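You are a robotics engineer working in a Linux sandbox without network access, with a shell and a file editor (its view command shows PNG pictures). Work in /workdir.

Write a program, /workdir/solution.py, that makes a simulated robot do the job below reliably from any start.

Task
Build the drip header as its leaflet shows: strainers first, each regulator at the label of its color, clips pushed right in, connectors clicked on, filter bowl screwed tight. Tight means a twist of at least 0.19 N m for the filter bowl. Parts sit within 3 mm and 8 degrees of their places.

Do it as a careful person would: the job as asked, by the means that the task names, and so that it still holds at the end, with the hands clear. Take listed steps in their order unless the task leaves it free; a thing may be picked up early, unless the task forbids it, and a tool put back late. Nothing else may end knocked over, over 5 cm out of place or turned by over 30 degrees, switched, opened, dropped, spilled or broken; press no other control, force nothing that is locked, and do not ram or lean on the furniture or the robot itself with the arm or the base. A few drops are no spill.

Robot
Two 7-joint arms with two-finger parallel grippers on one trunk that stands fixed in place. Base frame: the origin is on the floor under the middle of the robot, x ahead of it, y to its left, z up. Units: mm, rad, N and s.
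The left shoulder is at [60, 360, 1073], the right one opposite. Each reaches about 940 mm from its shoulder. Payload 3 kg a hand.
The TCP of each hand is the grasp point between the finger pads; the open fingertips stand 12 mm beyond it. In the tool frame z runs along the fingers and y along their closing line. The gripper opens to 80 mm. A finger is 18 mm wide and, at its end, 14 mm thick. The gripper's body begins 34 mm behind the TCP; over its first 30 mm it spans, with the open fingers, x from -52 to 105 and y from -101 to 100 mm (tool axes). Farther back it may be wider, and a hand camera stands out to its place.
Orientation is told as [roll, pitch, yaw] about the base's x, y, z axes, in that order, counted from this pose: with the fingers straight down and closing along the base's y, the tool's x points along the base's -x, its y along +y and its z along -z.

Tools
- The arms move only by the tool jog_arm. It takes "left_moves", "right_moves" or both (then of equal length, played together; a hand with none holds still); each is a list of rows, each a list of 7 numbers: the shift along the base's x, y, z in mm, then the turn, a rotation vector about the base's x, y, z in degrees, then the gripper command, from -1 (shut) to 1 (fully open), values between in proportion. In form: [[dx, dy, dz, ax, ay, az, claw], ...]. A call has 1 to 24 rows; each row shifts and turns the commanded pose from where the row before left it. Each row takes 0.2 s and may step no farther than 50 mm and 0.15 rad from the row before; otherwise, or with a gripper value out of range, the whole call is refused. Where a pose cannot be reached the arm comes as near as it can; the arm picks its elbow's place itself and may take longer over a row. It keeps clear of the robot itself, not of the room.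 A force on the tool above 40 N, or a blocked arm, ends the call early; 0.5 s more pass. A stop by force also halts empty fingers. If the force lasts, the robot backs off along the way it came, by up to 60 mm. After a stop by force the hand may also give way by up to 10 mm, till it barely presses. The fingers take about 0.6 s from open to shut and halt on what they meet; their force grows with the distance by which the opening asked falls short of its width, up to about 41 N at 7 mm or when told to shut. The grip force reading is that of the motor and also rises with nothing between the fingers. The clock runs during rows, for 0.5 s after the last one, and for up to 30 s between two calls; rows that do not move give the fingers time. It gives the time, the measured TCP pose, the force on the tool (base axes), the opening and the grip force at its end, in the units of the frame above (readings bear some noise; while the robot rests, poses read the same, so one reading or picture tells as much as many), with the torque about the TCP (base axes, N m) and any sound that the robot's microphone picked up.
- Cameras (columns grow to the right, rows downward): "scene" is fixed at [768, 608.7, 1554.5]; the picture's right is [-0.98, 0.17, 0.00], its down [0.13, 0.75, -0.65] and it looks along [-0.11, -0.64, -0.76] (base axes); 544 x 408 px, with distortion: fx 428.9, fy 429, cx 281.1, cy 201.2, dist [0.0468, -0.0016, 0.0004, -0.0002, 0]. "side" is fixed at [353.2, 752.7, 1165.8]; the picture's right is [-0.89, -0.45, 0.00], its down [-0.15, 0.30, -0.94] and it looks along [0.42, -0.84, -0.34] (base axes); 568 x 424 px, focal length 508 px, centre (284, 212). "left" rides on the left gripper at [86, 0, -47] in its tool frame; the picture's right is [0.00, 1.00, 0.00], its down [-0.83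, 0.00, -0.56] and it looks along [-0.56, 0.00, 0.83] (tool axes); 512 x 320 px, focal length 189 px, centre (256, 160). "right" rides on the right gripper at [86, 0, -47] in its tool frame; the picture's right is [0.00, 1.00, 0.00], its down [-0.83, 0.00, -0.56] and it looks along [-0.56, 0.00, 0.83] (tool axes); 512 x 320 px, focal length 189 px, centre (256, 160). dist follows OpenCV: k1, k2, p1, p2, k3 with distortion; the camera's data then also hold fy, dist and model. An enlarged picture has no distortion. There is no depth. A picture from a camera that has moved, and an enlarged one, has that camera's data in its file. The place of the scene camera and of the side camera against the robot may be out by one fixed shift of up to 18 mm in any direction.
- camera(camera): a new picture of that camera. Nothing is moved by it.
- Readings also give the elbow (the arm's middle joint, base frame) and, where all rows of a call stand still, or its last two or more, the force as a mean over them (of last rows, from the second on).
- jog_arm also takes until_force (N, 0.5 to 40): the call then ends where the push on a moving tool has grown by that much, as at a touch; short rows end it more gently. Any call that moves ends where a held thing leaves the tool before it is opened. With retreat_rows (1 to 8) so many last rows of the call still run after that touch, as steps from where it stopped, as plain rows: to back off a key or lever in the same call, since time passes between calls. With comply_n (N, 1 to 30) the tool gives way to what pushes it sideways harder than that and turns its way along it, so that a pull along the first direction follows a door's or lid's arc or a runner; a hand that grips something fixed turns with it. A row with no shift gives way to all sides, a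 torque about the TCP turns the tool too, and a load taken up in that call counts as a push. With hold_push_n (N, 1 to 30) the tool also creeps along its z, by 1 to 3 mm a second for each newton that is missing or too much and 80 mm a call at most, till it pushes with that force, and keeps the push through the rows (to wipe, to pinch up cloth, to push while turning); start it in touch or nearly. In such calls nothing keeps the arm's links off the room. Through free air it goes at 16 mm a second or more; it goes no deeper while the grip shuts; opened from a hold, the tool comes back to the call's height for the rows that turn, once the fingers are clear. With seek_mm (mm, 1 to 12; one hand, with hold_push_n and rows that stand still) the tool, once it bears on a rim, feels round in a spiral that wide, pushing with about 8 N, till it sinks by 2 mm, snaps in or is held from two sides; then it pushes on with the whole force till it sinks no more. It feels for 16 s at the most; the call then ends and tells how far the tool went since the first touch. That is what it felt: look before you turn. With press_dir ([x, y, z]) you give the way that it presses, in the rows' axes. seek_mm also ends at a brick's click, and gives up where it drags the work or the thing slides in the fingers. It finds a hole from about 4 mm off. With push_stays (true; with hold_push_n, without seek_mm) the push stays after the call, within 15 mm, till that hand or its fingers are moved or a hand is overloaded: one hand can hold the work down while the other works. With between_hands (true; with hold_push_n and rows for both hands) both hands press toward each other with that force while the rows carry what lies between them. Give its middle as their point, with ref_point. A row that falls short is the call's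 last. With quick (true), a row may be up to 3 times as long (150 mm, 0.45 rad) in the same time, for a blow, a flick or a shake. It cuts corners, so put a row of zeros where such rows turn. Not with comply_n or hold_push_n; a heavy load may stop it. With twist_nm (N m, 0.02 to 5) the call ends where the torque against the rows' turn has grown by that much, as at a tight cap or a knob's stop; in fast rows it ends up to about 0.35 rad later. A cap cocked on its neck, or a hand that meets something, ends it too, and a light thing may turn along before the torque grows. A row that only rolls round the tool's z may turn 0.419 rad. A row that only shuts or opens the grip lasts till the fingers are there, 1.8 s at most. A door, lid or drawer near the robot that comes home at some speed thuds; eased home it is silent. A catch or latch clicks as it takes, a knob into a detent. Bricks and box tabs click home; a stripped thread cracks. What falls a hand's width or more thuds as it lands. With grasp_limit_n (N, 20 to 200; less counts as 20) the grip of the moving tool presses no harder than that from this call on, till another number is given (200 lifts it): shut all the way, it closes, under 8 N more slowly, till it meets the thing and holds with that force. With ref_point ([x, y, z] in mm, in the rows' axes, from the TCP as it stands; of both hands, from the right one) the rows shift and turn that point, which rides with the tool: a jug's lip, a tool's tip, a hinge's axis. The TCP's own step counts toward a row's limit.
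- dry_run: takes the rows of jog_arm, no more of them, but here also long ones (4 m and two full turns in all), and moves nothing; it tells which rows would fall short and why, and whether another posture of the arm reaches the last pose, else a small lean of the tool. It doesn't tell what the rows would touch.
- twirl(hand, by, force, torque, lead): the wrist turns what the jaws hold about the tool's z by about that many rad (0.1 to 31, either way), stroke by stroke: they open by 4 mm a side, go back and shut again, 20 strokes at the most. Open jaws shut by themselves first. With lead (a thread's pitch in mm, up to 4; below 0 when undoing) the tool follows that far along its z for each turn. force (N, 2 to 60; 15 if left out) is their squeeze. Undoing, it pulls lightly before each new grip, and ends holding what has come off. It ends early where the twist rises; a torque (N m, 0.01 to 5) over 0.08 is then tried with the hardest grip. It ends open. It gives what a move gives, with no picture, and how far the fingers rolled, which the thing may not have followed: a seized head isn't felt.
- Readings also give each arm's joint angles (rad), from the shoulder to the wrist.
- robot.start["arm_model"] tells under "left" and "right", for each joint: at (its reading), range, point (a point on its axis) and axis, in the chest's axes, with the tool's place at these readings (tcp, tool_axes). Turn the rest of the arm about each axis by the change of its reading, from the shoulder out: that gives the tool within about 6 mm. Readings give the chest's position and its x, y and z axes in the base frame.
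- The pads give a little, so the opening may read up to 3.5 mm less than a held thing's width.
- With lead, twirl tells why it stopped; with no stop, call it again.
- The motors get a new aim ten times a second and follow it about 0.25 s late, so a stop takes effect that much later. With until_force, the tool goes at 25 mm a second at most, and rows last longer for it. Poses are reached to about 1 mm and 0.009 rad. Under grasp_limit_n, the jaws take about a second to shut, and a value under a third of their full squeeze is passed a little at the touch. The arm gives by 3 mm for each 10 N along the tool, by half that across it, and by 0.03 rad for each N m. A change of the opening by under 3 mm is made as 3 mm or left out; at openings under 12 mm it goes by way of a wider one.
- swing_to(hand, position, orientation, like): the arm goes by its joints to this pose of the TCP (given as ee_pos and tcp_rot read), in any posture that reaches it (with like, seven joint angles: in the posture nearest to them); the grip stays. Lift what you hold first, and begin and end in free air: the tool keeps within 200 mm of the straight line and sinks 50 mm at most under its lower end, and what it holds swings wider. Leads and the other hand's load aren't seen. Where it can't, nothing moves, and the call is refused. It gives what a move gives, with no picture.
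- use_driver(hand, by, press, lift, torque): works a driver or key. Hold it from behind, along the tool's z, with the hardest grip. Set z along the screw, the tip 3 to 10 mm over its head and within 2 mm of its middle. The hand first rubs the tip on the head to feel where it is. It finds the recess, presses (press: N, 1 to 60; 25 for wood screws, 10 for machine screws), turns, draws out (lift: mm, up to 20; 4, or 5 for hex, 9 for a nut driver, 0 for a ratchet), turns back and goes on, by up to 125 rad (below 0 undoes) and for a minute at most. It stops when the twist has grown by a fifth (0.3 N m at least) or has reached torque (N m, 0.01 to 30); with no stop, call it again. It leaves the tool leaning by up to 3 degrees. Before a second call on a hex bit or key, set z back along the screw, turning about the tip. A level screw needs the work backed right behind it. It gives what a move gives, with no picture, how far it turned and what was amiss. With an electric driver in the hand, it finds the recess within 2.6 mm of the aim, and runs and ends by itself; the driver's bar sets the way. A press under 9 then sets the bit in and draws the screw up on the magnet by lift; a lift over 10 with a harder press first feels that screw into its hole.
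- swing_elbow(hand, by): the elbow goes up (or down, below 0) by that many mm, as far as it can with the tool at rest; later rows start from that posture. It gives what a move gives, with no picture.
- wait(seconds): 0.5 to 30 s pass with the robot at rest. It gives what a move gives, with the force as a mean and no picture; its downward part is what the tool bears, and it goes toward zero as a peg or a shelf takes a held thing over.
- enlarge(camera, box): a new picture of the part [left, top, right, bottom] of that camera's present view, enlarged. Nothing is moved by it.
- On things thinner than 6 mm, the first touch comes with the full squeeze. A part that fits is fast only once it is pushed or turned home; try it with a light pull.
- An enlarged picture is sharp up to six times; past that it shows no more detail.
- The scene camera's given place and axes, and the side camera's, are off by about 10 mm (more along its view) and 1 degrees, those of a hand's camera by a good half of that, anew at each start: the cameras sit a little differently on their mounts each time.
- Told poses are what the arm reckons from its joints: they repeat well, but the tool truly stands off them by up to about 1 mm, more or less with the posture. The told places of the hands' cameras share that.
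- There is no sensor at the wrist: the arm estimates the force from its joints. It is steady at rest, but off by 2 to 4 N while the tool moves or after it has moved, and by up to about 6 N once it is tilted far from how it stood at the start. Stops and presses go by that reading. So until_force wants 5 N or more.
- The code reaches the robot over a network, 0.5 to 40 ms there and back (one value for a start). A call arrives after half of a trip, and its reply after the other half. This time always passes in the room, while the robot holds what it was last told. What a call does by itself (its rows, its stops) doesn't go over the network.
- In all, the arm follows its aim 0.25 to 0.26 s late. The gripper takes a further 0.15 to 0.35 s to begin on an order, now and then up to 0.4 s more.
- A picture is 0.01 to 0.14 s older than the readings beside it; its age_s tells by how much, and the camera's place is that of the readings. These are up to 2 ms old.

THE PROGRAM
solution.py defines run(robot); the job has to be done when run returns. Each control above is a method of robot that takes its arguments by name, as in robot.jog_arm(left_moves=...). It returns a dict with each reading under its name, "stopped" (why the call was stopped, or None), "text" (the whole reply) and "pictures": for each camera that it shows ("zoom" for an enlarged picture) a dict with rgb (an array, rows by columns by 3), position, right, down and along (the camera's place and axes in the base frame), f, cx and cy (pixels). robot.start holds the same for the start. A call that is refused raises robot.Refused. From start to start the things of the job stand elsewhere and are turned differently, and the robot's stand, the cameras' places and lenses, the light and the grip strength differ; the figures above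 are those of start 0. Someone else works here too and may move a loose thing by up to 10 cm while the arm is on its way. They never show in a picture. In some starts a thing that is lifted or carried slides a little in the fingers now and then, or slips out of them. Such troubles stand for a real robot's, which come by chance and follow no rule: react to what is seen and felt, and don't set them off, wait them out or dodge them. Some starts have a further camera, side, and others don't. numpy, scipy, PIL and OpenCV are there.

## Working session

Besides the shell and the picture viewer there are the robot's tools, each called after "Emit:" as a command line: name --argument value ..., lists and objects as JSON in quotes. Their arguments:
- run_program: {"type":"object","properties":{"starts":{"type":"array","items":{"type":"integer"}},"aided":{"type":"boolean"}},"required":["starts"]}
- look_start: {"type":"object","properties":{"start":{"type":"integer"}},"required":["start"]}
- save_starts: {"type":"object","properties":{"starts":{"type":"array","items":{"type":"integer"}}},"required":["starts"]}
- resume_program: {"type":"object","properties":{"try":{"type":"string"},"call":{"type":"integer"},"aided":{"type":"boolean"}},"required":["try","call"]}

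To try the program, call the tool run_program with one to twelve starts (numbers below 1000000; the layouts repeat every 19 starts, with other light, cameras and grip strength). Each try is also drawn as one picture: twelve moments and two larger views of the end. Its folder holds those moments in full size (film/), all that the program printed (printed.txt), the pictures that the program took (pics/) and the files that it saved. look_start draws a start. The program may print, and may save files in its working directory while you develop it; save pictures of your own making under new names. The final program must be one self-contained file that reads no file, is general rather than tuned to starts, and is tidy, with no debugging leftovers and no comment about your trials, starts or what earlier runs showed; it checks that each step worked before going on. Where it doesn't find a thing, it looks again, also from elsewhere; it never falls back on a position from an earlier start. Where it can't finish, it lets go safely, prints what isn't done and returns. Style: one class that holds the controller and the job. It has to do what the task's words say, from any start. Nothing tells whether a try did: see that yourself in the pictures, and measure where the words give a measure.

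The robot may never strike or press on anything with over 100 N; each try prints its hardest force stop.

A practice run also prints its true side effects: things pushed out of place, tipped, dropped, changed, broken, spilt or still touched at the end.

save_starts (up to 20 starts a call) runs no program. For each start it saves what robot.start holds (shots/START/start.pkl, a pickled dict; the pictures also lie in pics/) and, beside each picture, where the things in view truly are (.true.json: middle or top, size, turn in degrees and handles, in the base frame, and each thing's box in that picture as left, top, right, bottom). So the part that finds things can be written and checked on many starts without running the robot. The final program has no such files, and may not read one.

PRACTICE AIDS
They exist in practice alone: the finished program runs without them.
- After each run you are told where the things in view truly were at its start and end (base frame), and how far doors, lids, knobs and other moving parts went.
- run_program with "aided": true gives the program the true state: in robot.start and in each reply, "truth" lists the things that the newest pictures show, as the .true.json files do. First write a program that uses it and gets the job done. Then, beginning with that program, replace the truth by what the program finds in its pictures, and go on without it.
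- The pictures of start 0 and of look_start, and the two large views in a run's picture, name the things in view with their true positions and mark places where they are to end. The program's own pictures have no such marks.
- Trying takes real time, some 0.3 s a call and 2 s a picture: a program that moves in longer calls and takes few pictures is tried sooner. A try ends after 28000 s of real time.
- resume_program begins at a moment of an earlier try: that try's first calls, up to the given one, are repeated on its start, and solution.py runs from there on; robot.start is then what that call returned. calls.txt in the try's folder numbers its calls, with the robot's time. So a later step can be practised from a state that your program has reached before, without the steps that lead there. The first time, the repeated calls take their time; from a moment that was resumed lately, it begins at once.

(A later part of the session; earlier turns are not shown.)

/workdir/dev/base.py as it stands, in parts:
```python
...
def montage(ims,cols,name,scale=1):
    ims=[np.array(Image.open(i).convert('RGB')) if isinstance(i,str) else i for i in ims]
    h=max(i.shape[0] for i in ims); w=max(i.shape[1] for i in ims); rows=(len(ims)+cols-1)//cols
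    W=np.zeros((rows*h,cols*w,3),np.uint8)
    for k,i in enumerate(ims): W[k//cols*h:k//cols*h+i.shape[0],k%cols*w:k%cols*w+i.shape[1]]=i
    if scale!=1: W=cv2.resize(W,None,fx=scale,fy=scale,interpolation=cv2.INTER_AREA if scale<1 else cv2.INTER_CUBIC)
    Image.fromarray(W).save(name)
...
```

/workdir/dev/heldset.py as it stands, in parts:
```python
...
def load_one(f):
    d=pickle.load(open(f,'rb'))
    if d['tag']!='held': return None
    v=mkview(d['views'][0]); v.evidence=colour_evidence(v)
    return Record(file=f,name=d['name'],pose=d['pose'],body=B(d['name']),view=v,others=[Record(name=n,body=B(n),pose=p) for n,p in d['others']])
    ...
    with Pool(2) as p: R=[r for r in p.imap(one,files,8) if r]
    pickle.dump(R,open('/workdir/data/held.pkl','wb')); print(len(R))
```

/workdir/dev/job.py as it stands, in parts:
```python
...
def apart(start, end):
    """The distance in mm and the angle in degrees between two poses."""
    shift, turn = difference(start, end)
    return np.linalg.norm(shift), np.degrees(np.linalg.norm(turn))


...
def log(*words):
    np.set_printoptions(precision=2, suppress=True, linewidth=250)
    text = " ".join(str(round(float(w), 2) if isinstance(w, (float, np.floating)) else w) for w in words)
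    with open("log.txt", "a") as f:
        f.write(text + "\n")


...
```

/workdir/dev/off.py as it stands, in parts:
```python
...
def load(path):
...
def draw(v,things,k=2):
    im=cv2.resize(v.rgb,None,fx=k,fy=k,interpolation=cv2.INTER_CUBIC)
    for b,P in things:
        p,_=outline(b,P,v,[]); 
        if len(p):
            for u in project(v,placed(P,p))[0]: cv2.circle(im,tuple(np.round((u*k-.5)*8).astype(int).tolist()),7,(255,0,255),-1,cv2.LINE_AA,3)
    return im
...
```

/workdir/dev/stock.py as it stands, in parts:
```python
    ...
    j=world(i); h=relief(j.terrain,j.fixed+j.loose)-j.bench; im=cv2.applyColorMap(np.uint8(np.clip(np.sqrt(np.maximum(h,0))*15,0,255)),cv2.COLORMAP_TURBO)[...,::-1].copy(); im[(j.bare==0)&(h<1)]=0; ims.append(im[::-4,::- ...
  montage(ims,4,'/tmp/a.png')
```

Emit:
run_program --starts '[92,76,82,87]' --aided true

```text
start 92: the program ran to its end; ended at 1327 s after 730 calls; force stops 0; side effects: none; picture: runs/048_start92/film.png
truly, at the start (base frame, mm): mesh strainer middle [641.0, 159.0, 769.0], turned 35.0 degrees; green flow regulator middle [820.0, -331.0, 777.0], turned -20.0 degrees; locking clip middle [592.0, 64.0, 749.0], turned -94.0 degrees; mesh strainer middle [645.0, 264.0, 769.0], turned 2.0 degrees; red flow regulator middle [649.0, -229.0, 754.0], turned -108.0 degrees; locking clip middle [676.0, 68.0, 749.0], turned -159.0 degrees; mesh strainer middle [753.0, 316.0, 769.0], turned 165.0 degrees; yellow flow regulator middle [787.0, -268.0, 781.0], turned -90.0 degrees; locking clip middle [646.0, -37.0, 749.0], turned -94.0 degrees; mesh strainer middle [626.0, 335.0, 769.0], turned 150.0 degrees; blue flow regulator middle [662.0, -411.0, 777.0], turned 114.0 degrees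; locking clip middle [660.0, -101.0, 749.0], turned -47.0 degrees; filter screen middle [702.0, 355.0, 770.0], turned 10.0 degrees; hose connector middle [646.0, -172.0, 753.0], turned 169.0 degrees; hose connector middle [581.0, -223.0, 753.0], turned -70.0 degrees; hose connector middle [634.0, -288.0, 753.0], turned -74.0 degrees
truly, at the end (base frame, mm): mesh strainer middle [775.0, -20.0, 813.0], turned -159.0 degrees; green flow regulator middle [775.0, 45.0, 840.0], turned -109.0 degrees; locking clip middle [763.0, 45.0, 825.0], turned -90.0 degrees; mesh strainer middle [775.0, 45.0, 813.0], turned -15.0 degrees; red flow regulator middle [775.0, -20.0, 840.0], turned -7.0 degrees; locking clip middle [763.0, -151.0, 825.0], turned -90.0 degrees; mesh strainer middle [775.0, -150.0, 813.0], turned -92.0 degrees; yellow flow regulator middle [775.0, -85.0, 840.0], turned -84.0 degrees; locking clip middle [763.0, -20.0, 825.0], turned -89.0 degrees; mesh strainer middle [775.0, -86.0, 813.0], turned -59.0 degrees; blue flow regulator middle [775.0, -151.0, 840.0], turned -51.0 degrees; locking clip middle [762.0, -86.0, 825.0], turned -90.0 degrees; filter screen middle [775.0, 135.0, 838.0], turned 163.0 degrees; hose connector middle [775.0, -151.0, 881.0], turned -161.0 degrees; hose connector middle [775.0, -20.0, 881.0], turned 59.0 degrees; hose connector middle [775.0, 45.0, 881.0], turned 83.0 degrees
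Setback: the right arm was stopped: stopped in row 9 (right hand): the held thing left the tool; the commanded pose is now the measured one
The drip header is built.

start 76: the program ran to its end; ended at 1175 s after 670 calls; force stops 0; side effects: none; picture: runs/048_start76/film.png
truly, at the start (base frame, mm): mesh strainer middle [715.0, 183.0, 769.0], turned -63.0 degrees; green flow regulator middle [877.0, -457.0, 777.0], turned -88.0 degrees; locking clip middle [592.0, 121.0, 749.0], turned -57.0 degrees; mesh strainer middle [607.0, 186.0, 769.0], turned 81.0 degrees; red flow regulator middle [723.0, -318.0, 781.0], turned -90.0 degrees; locking clip middle [599.0, 5.0, 749.0], turned -123.0 degrees; mesh strainer middle [653.0, 240.0, 769.0], turned 64.0 degrees; yellow flow regulator middle [787.0, -318.0, 781.0], turned -90.0 degrees; locking clip middle [618.0, -90.0, 749.0], turned 16.0 degrees; mesh strainer middle [621.0, 308.0, 769.0], turned -49.0 degrees; blue flow regulator middle [723.0, -382.0, 781.0], turned -90.0 degrees; locking clip middle [615.0, -186.0, 749.0], turned 68.0 degrees; filter screen middle [725.0, 282.0, 770.0], turned -137.0 degrees; hose connector middle [707.0, -256.0, 753.0], turned 77.0 degrees; hose connector middle [634.0, -339.0, 753.0], turned 130.0 degrees; hose connector middle [613.0, -266.0, 753.0], turned 15.0 degrees
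truly, at the end (base frame, mm): mesh strainer middle [775.0, -135.0, 813.0], turned -77.0 degrees; green flow regulator middle [775.0, -5.0, 840.0], turned -64.0 degrees; locking clip middle [763.0, -70.0, 825.0], turned -88.0 degrees; mesh strainer middle [775.0, -4.0, 813.0], turned 55.0 degrees; red flow regulator middle [776.0, -70.0, 840.0], turned 14.0 degrees; locking clip middle [762.0, -5.0, 825.0], turned -90.0 degrees; mesh strainer middle [775.0, -200.0, 813.0], turned 32.0 degrees; yellow flow regulator middle [774.0, -135.0, 840.0], turned 167.0 degrees; locking clip middle [762.0, -200.0, 825.0], turned -90.0 degrees; mesh strainer middle [775.0, -70.0, 813.0], turned 101.0 degrees; blue flow regulator middle [776.0, -200.0, 840.0], turned 148.0 degrees; locking clip middle [763.0, -135.0, 825.0], turned -90.0 degrees; filter screen middle [775.0, 85.0, 838.0], turned 69.0 degrees; hose connector middle [776.0, -200.0, 881.0], turned -160.0 degrees; hose connector middle [776.0, -70.0, 881.0], turned -159.0 degrees; hose connector middle [774.0, -135.0, 881.0], turned -158.0 degrees
The drip header is built.

start 82: the program ran to its end; ended at 1321 s after 756 calls; force stops 0; side effects: none; picture: runs/048_start82/film.png
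truly, at the start (base frame, mm): mesh strainer middle [608.0, 152.0, 769.0], turned -108.0 degrees; green flow regulator middle [871.0, -425.0, 777.0], turned -10.0 degrees; locking clip middle [659.0, 80.0, 749.0], turned -110.0 degrees; mesh strainer middle [675.0, 201.0, 769.0], turned -93.0 degrees; red flow regulator middle [735.0, -263.0, 767.0], turned 144.0 degrees; locking clip middle [645.0, 12.0, 749.0], turned -149.0 degrees; mesh strainer middle [751.0, 182.0, 769.0], turned 159.0 degrees; yellow flow regulator middle [825.0, -340.0, 777.0], turned -47.0 degrees; locking clip middle [682.0, -77.0, 749.0], turned 170.0 degrees; mesh strainer middle [613.0, 246.0, 769.0], turned 148.0 degrees; blue flow regulator middle [769.0, -483.0, 754.0], turned -176.0 degrees; locking clip middle [617.0, -147.0, 749.0], turned -93.0 degrees; filter screen middle [930.0, 279.0, 770.0], turned -176.0 degrees; hose connector middle [585.0, -248.0, 753.0], turned 63.0 degrees; hose connector middle [681.0, -286.0, 753.0], turned 22.0 degrees; hose connector middle [640.0, -383.0, 753.0], turned -82.0 degrees
truly, at the end (base frame, mm): mesh strainer middle [775.0, -200.0, 813.0], turned -141.0 degrees; green flow regulator middle [775.0, -4.0, 840.0], turned 31.0 degrees; locking clip middle [763.0, -4.0, 825.0], turned -90.0 degrees; mesh strainer middle [776.0, -70.0, 813.0], turned 76.0 degrees; red flow regulator middle [775.0, -71.0, 840.0], turned 77.0 degrees; locking clip middle [763.0, -201.0, 825.0], turned -90.0 degrees; mesh strainer middle [775.0, -135.0, 813.0], turned -103.0 degrees; yellow flow regulator middle [774.0, -135.0, 840.0], turned -24.0 degrees; locking clip middle [762.0, -136.0, 825.0], turned -90.0 degrees; mesh strainer middle [775.0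, -5.0, 813.0], turned 120.0 degrees; blue flow regulator middle [775.0, -200.0, 840.0], turned -58.0 degrees; locking clip middle [763.0, -70.0, 825.0], turned -90.0 degrees; filter screen middle [774.0, 85.0, 838.0], turned 170.0 degrees; hose connector middle [775.0, -4.0, 881.0], turned 89.0 degrees; hose connector middle [775.0, -200.0, 881.0], turned -124.0 degrees; hose connector middle [775.0, -135.0, 881.0], turned 81.0 degrees
Setback: the right arm was stopped: stopped in row 8 (right hand): the held thing left the tool; the commanded pose is now the measured one
The drip header is built.

start 87: the program ran to its end; ended at 1785 s after 937 calls; force stops 0; side effects: none; picture: runs/048_start87/film.png
truly, at the start (base frame, mm): mesh strainer middle [640.0, 7.0, 769.0], turned 75.0 degrees; green flow regulator middle [874.0, -320.0, 777.0], turned -34.0 degrees; locking clip middle [697.0, 135.0, 749.0], turned 171.0 degrees; mesh strainer middle [722.0, 218.0, 769.0], turned -118.0 degrees; red flow regulator middle [773.0, -268.0, 781.0], turned -90.0 degrees; locking clip middle [711.0, 74.0, 749.0], turned -96.0 degrees; mesh strainer middle [722.0, 342.0, 769.0], turned 162.0 degrees; yellow flow regulator middle [837.0, -210.0, 777.0], turned -148.0 degrees; locking clip middle [717.0, -7.0, 749.0], turned 7.0 degrees; mesh strainer middle [672.0, 251.0, 769.0], turned 5.0 degrees; blue flow regulator middle [848.0, -421.0, 777.0], turned -176.0 degrees; locking clip middle [691.0, -165.0, 749.0], turned -96.0 degrees; filter screen middle [626.0, 241.0, 770.0], turned 88.0 degrees; hose connector middle [604.0, -136.0, 753.0], turned -114.0 degrees; hose connector middle [713.0, -242.0, 762.0], turned -92.0 degrees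; hose connector middle [629.0, -236.0, 753.0], turned 14.0 degrees
truly, at the end (base frame, mm): mesh strainer middle [825.0, 45.0, 813.0], turned -153.0 degrees; green flow regulator middle [825.0, 45.0, 840.0], turned -15.0 degrees; locking clip middle [813.0, -84.0, 825.0], turned -91.0 degrees; mesh strainer middle [825.0, -85.0, 813.0], turned 108.0 degrees; red flow regulator middle [825.0, -20.0, 840.0], turned 32.0 degrees; locking clip middle [813.0, -150.0, 825.0], turned -90.0 degrees; mesh strainer middle [825.0, -20.0, 813.0], turned -6.0 degrees; yellow flow regulator middle [825.0, -85.0, 840.0], turned 146.0 degrees; locking clip middle [813.0, -20.0, 825.0], turned -89.0 degrees; mesh strainer middle [825.0, -150.0, 813.0], turned -17.0 degrees; blue flow regulator middle [825.0, -150.0, 840.0], turned -160.0 degrees; locking clip middle [813.0, 45.0, 825.0], turned -90.0 degrees; filter screen middle [825.0, 136.0, 838.0], turned -90.0 degrees; hose connector middle [825.0, -150.0, 881.0], turned -179.0 degrees; hose connector middle [825.0, -20.0, 881.0], turned 166.0 degrees; hose connector middle [825.0, 45.0, 881.0], turned 109.0 degrees
Setback: the clip is not where it was
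Setback: the left arm was stopped: stopped in row 4 (left hand): the held thing left the tool; the commanded pose is now the measured one
Setback: the clip is not in the fingers
Setback: the clip is not where it was
The drip header is built.
```

```bash
cd /workdir && cat > /tmp/h.py <<'EOF'
import glob,re,collections,numpy as np
P=collections.defaultdict(list); N=collections.defaultdict(list)
for f in sorted(glob.glob('/workdir/runs/0[2-9]*/log.txt')):
    kind=None; empty=False; pushed=False
    for l in open(f):
        w=l.split()
        if not w or (w[0]=='ERRAND' and len(w)<4): continue
        if w[0]=='ERRAND': kind=w[3] if w[3] not in('green','red','yellow','blue') else 'regulator'; t=w[1]
        elif w[0]=='EMPTY': empty=True
        elif w[0]=='eased': pushed=True
        elif w[0]=='SETBACK': pushed=False
        elif w[0]=='seated':
            fits=[tuple(map(float,re.split('[:/]',x))) for x in w[1:5]]
            best=max(fits,key=lambda x:x[2]+x[1]/2-abs(x[0])/100)
            (N if empty or not pushed else P)[kind].append((round(best[2]+best[1]/2,2),best,f.split('/')[-2][:3]+'_'+f.split('/')[-2][9:],t,'E' if empty else '')); empty=False
for k in P:
    print(k,len(P[k]),len(N[k])); print('  +',*sorted(P[k])[:7]); print('  -',*sorted(N[k])[::-1][:7])
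EOF
python3 /tmp/h.py | tr -d "',"
```

```text
strainer 190 27
  + (0.72 (1.0 0.27 0.59) 034_38 221.6 ) (0.76 (0.1 0.25 0.63) 034_44 118.8 ) (0.8 (0.4 0.41 0.6) 048_82 183.1 ) (0.82 (0.5 0.26 0.69) 034_56 229.1 ) (0.82 (0.8 0.39 0.63) 043_90 307.7 ) (0.83 (0.6 0.26 0.7) 034_42 115.2 ) (0.83 (0.7 0.42 0.62) 048_82 298.1 )
  - (1.02 (0.2 0.27 0.89) 034_44 243.2 ) (0.96 (1.0 0.29 0.82) 025_28 505.9 ) (0.83 (0.8 0.27 0.7) 034_38 221.6 ) (0.73 (4.7 0.28 0.59) 034_44 118.8 ) (0.48 (4.6 0.03 0.47) 029_25 1148.6 ) (0.48 (4.2 0.02 0.47) 029_25 1148.6 ) (0.4 (5.8 -0.31 0.55) 025_28 116.2 )
regulator 183 22
  + (1.14 (0.3 0.63 0.82) 034_71 389.3 ) (1.14 (0.8 0.6 0.84) 034_69 359.1 ) (1.15 (0.5 0.58 0.86) 022_28 404.2 ) (1.15 (0.6 0.61 0.84) 034_56 465.5 ) (1.15 (0.6 0.63 0.83) 034_42 396.8 ) (1.15 (0.6 0.63 0.83) 034_56 424.9 ) (1.15 (0.8 0.58 0.86) 034_40 313.2 )
  - (0.49 (14.1 -0.41 0.7) 048_87 513.4 E) (0.49 (7.9 -0.42 0.7) 048_76 486.0 E) (0.48 (11.9 -0.42 0.69) 048_87 468.1 E) (0.4 (2.0 -0.46 0.63) 048_92 456.6 E) (0.37 (5.0 -0.44 0.59) 048_92 565.7 E) (0.37 (1.2 -0.42 0.58) 048_76 388.7 E) (0.34 (7.4 -0.41 0.54) 038_55 473.3 )
clip 180 32
  + (1.1 (-0.3 0.52 0.84) 028_52 1419.3 ) (1.11 (0.7 0.62 0.8) 022_24 728.2 ) (1.17 (-0.0 0.41 0.96) 028_72 635.1 ) (1.17 (-0.0 0.49 0.92) 022_53 603.7 ) (1.17 (0.2 0.45 0.94) 029_30 531.1 ) (1.18 (-0.2 0.43 0.96) 034_44 852.5 ) (1.19 (0.4 0.6 0.89) 028_45 787.9 )
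  - (0.3 (1.0 -0.47 0.53) 029_37 499.1 ) (0.26 (-0.4 -0.44 0.48) 022_24 491.1 ) (0.23 (11.5 -0.54 0.5) 026_28 1182.8 ) (0.16 (-1.2 -0.71 0.51) 048_82 646.0 E) (0.15 (1.0 -0.69 0.49) 048_76 595.2 E) (0.14 (0.1 -0.53 0.4) 026_28 1590.2 ) (0.13 (-0.5 -0.67 0.47) 048_82 605.5 E)
connector 173 85
  + (1.15 (1.4 0.41 0.94) 029_30 736.2 ) (1.17 (-0.1 0.48 0.93) 022_20 813.6 ) (1.18 (0.1 0.43 0.96) 028_29 744.0 ) (1.21 (-0.2 0.53 0.94) 028_39 804.3 ) (1.22 (-0.4 0.62 0.91) 029_35 789.1 ) (1.22 (-0.0 0.57 0.94) 029_22 762.5 ) (1.23 (-0.2 0.58 0.94) 028_29 824.4 )
  - (0.71 (-3.3 0.22 0.6) 048_92 1029.4 ) (0.69 (-0.4 0.28 0.55) 048_87 1492.0 E) (0.67 (0.6 0.18 0.58) 048_76 798.3 E) (0.67 (-3.6 0.11 0.61) 048_76 798.3 E) (0.64 (-3.4 0.17 0.55) 048_82 979.7 E) (0.62 (-1.7 0.18 0.53) 048_92 1029.4 E) (0.61 (0.7 0.16 0.53) 048_92 918.0 E)
screen 42 7
  + (1.21 (1.5 0.86 0.78) 043_90 1227.7 ) (1.22 (0.7 0.85 0.79) 038_54 1030.9 ) (1.25 (0.5 0.85 0.83) 043_74 1092.2 ) (1.27 (-0.1 0.75 0.9) 028_43 994.6 ) (1.27 (0.3 0.76 0.89) 028_72 930.3 ) (1.28 (0.7 0.86 0.85) 048_92 1218.8 ) (1.28 (2.7 0.78 0.89) 034_40 884.7 )
  - (0.79 (3.9 0.06 0.76) 027_28 956.4 ) (0.68 (3.8 0.52 0.42) 048_76 1029.2 E) (0.66 (3.9 -0.06 0.69) 027_28 956.4 ) (0.61 (-0.2 0.5 0.36) 048_82 1222.7 E) (0.59 (1.4 0.5 0.34) 048_92 1218.8 E) (0.53 (-0.6 0.49 0.28) 048_87 1686.9 E) (0.33 (-1.0 0.28 0.19) 027_28 867.7 )
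bowl 83 8
  + (1.0 (0.7 0.31 0.85) 034_40 958.0 ) (1.04 (0.4 0.35 0.87) 029_50 1338.4 ) (1.08 (-0.1 0.37 0.9) 038_51 906.6 ) (1.08 (0.3 0.36 0.9) 028_29 947.4 ) (1.09 (-0.8 0.39 0.9) 043_81 1113.7 ) (1.09 (-0.4 0.37 0.91) 034_69 1180.0 ) (1.09 (0.4 0.39 0.9) 028_43 1104.9 )
  - (0.57 (4.0 -0.2 0.67) 028_45 1085.0 ) (0.55 (-0.8 -0.05 0.58) 048_82 1270.5 E) (0.51 (-1.0 -0.15 0.58) 038_58 1047.0 ) (0.47 (-0.2 -0.2 0.57) 028_43 1038.9 ) (0.4 (-0.1 -0.13 0.46) 048_92 1272.7 E) (0.37 (4.8 -0.02 0.38) 048_76 1111.5 E) (0.3 (-0.1 -0.01 0.31) 034_71 1644.9 )
None 5 1
  + (1.26 (-0.4 0.6 0.96) 033_37 1270.9 ) (1.28 (-0.5 0.56 1.0) 033_37 1270.9 ) (1.3 (-0.7 0.61 1.0) 033_37 1270.9 ) (1.3 (6.4 0.7 0.95) 033_37 1270.9 ) (1.32 (11.0 0.7 0.97) 033_37 1270.9 )
  - (1.25 (1.3 0.55 0.97) 044_91 984.1 )
```

```bash
cd /workdir && cat > /tmp/h.py <<'EOF'
from off import *
R=pickle.load(open('/workdir/data/held.pkl','rb'))
for cap in (0.12,0.16):
  print('cap',cap)
  for r in R:
    if '/019' in r['file'] and r['name']=='clip': continue
    F=r['fits']; first=np.arange(len(F))==0
    old=(F[:,0]-(F[:,8]+F[:,9])/80+.06*first).argmax()
    new=(F[:,0]+F[:,1]/2-np.minimum((F[:,8]+F[:,9])/80,cap)+.06*first).argmax()
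    d=apart(r['poses'][old],r['poses'][new])
    if d[0]>1.2 or d[1]>3: print(r['file'][14:-4].replace('start','').replace('dump',''),r['name'][:9],'old',F[old,[0,1,2,4,6]],'new',F[new,[0,1,2,4,6]] if old!=new else '')
EOF
dev/py /tmp/h.py | tr -s ' '; python3 - <<'EOF'
import pickle
print([k for k in pickle.load(open('/workdir/shots/0/start.pkl','rb'))])
EOF
grep -h -o "heard: [^']*" runs/0[34]*/log.txt | sort | uniq -c
```

```text
cap 0.12
019_19/074 bowl old [ 0.69 0.22 -1.54 3.46 -0.63] new [ 0.67 0.24 0.12 3.05 -0.83]
019_19/081 bowl old [ 0.66 0.17 4.71 -0.84 -0.89] new [ 0.7 0.28 2.26 3.43 17.53]
019_26/074 bowl old [ 0.61 0.29 0.35 -0.66 -0.25] new [ 0.73 0.38 -0.78 -3.54 -14.55]
019_27/056 connector old [ 0.64 0.42 -0.35 -0.1 -0.5 ] new [ 0.72 0.54 -3.42 0.64 4.83]
019_34/002 strainer old [ 0.62 0.41 -0.27 0.48 -0.56] new [ 0.72 0.42 -3.9 2.64 0.4 ]
019_36/067 connector old [ 0.69 0.32 0.15 -0.99 3.34] new [ 0.72 0.57 -2.46 -0.37 -5.23]
022_31/036 clip old [ 0.8 0.21 -3.43 -2.45 2.62] new [ 0.74 0.41 0.03 -0.48 -3.93]
028_29/015 strainer old [ 0.63 0.47 -1.29 3.54 1.37] new [ 0.69 0.49 -3.9 2.35 5.69]
028_29/018 strainer old [ 0.49 0.39 -0.38 0.18 -0.11] new [ 0.65 0.46 -4.4 3.11 5.12]
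028_45/010 strainer old [ 0.73 0.6 -3.01 1.79 4.2 ] new [ 0.76 0.61 -2.73 1.87 8.87]
028_45/011 strainer old [ 0.76 0.59 -3.01 1.82 4.14] new [ 0.79 0.61 -2.72 1.82 8.54]
028_45/012 strainer old [ 0.76 0.59 -2.96 1.65 4.48] new [ 0.78 0.61 -2.67 1.73 8.95]
028_45/014 strainer old [ 0.74 0.58 -3.05 1.8 3.78] new [ 0.77 0.61 -2.91 1.97 8.65]
028_45/015 strainer old [ 0.76 0.59 -3.21 2.01 4.25] new [ 0.78 0.62 -2.98 2.12 8.91]
028_45/016 strainer old [ 0.76 0.59 -3.35 2.04 5.21] new [ 0.73 0.61 -3.05 2.1 9.65]
028_45/069 bowl old [ 0.67 0.29 -0.63 1.51 -0.49] new [ 0.81 0.37 -3.74 -0.21 -23.34]
029_25/072 clip old [ 0.7 0.56 0.43 -0.25 -0.78] new [ 0.74 0.65 -0.99 0.57 -0.74]
034_38/039 clip old [ 0.76 0.44 2.54 -1.8 -0.7 ] new [0.91 0.4 0.65 0.39 9. ]
034_38/050 connector old [ 0.69 0.5 0.67 0.05 -1.6 ] new [ 0.73 0.58 -1.55 1.25 0.83]
034_38/063 bowl old [ 0.62 0.09 0.06 -0.57 0.47] new [ 0.86 0.13 1.31 1.92 18.76]
034_71/049 connector old [ 0.59 0.4 0.31 0.72 -1.87] new [ 0.63 0.45 -1.69 1.65 0.53]
034_71/073 bowl old [ 1. 0.41 2.73 -2.05 -0.98] new [0.92 0.43 0.03 0.36 2.63]
038_47/008 strainer old [ 0.54 0.24 -1.57 0.88 -0.49] new [ 0.59 0.35 2.38 1.5 -1.16]
038_54/059 bowl old [ 0.8 0.6 0.57 -0.87 0.67] new [ 0.88 0.69 -3. 5.12 1.39]
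038_55/040 connector old [ 0.4 0.27 0.2 3.99 -0.23] new [ 0.49 0.25 1.15 1.07 -20.32]
038_55/041 connector old [ 0.48 0.28 0.41 -0.48 0.72] new [ 0.7 0.37 -8.8 6.64 5.5 ]
038_55/042 connector old [ 0.43 0.31 0.36 -0.01 2.22] new [ 0.64 0.41 -8.85 7.17 7.9 ]
038_55/043 connector old [ 0.49 0.35 -2.76 5. -0.92] new [ 0.56 0.37 -6.71 6.84 3.1 ]
043_90/016 green reg old [ 0.71 0.66 -0.85 1.02 2.28] new [ 0.73 0.67 -0.11 -0.44 -0.58]
cap 0.16
019_19/074 bowl old [ 0.69 0.22 -1.54 3.46 -0.63] new [ 0.67 0.24 0.12 3.05 -0.83]
019_19/081 bowl old [ 0.66 0.17 4.71 -0.84 -0.89] new [0.55 0.28 1.25 0.21 0.16]
019_27/056 connector old [ 0.64 0.42 -0.35 -0.1 -0.5 ] new [ 0.72 0.54 -3.42 0.64 4.83]
019_34/002 strainer old [ 0.62 0.41 -0.27 0.48 -0.56] new [ 0.72 0.42 -3.9 2.64 0.4 ]
019_36/067 connector old [ 0.69 0.32 0.15 -0.99 3.34] new [ 0.72 0.57 -2.46 -0.37 -5.23]
022_31/036 clip old [ 0.8 0.21 -3.43 -2.45 2.62] new [ 0.74 0.41 0.03 -0.48 -3.93]
028_29/018 strainer old [ 0.49 0.39 -0.38 0.18 -0.11] new [ 0.61 0.44 -1.98 4.19 0.89]
028_45/011 strainer old [ 0.76 0.59 -3.01 1.82 4.14] new [ 0.79 0.61 -2.72 1.82 8.54]
028_45/014 strainer old [ 0.74 0.58 -3.05 1.8 3.78] new [ 0.77 0.61 -2.91 1.97 8.65]
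028_45/015 strainer old [ 0.76 0.59 -3.21 2.01 4.25] new [ 0.78 0.62 -2.98 2.12 8.91]
029_25/072 clip old [ 0.7 0.56 0.43 -0.25 -0.78] new [ 0.74 0.65 -0.99 0.57 -0.74]
034_38/050 connector old [ 0.69 0.5 0.67 0.05 -1.6 ] new [ 0.73 0.58 -1.55 1.25 0.83]
034_38/063 bowl old [ 0.62 0.09 0.06 -0.57 0.47] new [ 0.86 0.13 1.31 1.92 18.76]
034_71/049 connector old [ 0.59 0.4 0.31 0.72 -1.87] new [ 0.63 0.45 -1.69 1.65 0.53]
034_71/073 bowl old [ 1. 0.41 2.73 -2.05 -0.98] new [0.92 0.43 0.03 0.36 2.63]
038_47/008 strainer old [ 0.54 0.24 -1.57 0.88 -0.49] new [ 0.59 0.35 2.38 1.5 -1.16]
038_54/059 bowl old [ 0.8 0.6 0.57 -0.87 0.67] new [ 0.88 0.69 -3. 5.12 1.39]
038_55/041 connector old [ 0.48 0.28 0.41 -0.48 0.72] new [ 0.7 0.37 -8.8 6.64 5.5 ]
038_55/042 connector old [ 0.43 0.31 0.36 -0.01 2.22] new [ 0.64 0.41 -8.85 7.17 7.9 ]
038_55/043 connector old [ 0.49 0.35 -2.76 5. -0.92] new [ 0.56 0.37 -6.71 6.84 3.1 ]
043_90/016 green reg old [ 0.71 0.66 -0.85 1.02 2.28] new [ 0.73 0.67 -0.11 -0.44 -0.58]
['stopped', 'text', 'time', 'left_ee_pos', 'left_tcp_rot', 'left_force', 'left_wrist_torque', 'left_opening', 'left_finger_force', 'left_joint angles', 'left_elbow', 'right_ee_pos', 'right_tcp_rot', 'right_force', 'right_wrist_torque', 'right_opening', 'right_finger_force', 'right_joint angles', 'right_elbow', 'chest position', 'chest axes', 'pictures', 'arm_model']
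     98 heard: snap
```

```bash
cd /workdir && cat > /tmp/h.py <<'EOF'
from heldset import *
R={r['file'][14:-4].replace('start','').replace('dump',''):r for r in pickle.load(open('/workdir/data/held.pkl','rb'))}
ims=[]
for k in sys.argv[1:]:
    r=R[k]; F=r['fits']; first=np.arange(len(F))==0; d=load_one(r['file'])
    old=(F[:,0]-(F[:,8]+F[:,9])/80+.06*first).argmax()
    new=(F[:,0]+F[:,1]/2-np.minimum((F[:,8]+F[:,9])/80,.12)+.06*first).argmax()
    for i in (old,new):
        im=draw(d.view,[(d.body,r['poses'][i])],2); im=cv2.dilate(np.uint8((im==(255,0,255)).all(2)),np.ones((3,3)))[...,None]*np.uint8([255,0,255])|im
        ims.append(cv2.resize(im,(512,320),interpolation=cv2.INTER_AREA))
montage(ims,4,'/tmp/a.png')
EOF
dev/py /tmp/h.py 034_38/063 028_45/069 038_54/059 019_26/074 038_55/041 034_38/039; grep -A8 "ERRAND.*bowl" runs/034_start38/log.txt | cut -c1-150 | tail -9;  grep -A8 "ERRAND.*bowl" runs/028_start45/log.txt | cut -c1-150 | tail -9
```

```text
ERRAND 1360.9 insert bowl right 0.78 90.0 48 [668.12 216.73 766.32] [ 0.61  0.35 -0.71] [ 0.66 -0.24 -0.71]
 hover [ 0.86 -3.87 -0.09] [ 0.   -0.01  0.01] 0.63 0.88
 hover [ 0.79 -3.81  0.23] [ 0.01 -0.01  0.01] 0.64 0.93
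 grip 47.8 36.2
 grip 47.8 35.6
 held [ 0.2   0.38 -1.33] [-0.12 -2.42  0.11] 0.91
 base [ 0.  0. -0.] 0.0
 eased 2.15 [-2.1 -1.8  2.8]
 seated 0.6:0.54/1.00 3.5:0.57/0.99 9.2:0.59/0.83 13.6:0.55/0.76 [ 0.44 -0.26  0.55] [-0. -0. -0.]
ERRAND 1149.0 insert bowl left 0.02 90.0 48 [904.4  208.03 807.91] [ 0.57 -0.03 -0.82] [ 0.54 -0.2  -0.82]
 hover [-0.91  1.08 -0.49] [ 0.02  0.01 -0.  ] 0.5 0.87
 hover [-1.33  1.32 -0.96] [ 0.02  0.02 -0.01] 0.5 0.82
 grip 48.6 38.7
 grip 48.6 37.9
 held [-0.27  0.57  1.37] [-0.68  0.05 -0.5 ] 0.9
 base [ 0.05 -0.18 -0.33] 0.85
 eased 0.47 [-0.4 -0.9  1.6]
 seated 0.8:0.39/0.92 3.8:0.30/0.87 8.9:0.31/0.88 14.2:0.27/0.84 [-0.2   1.34  0.84] [0.01 0.   0.01]
```

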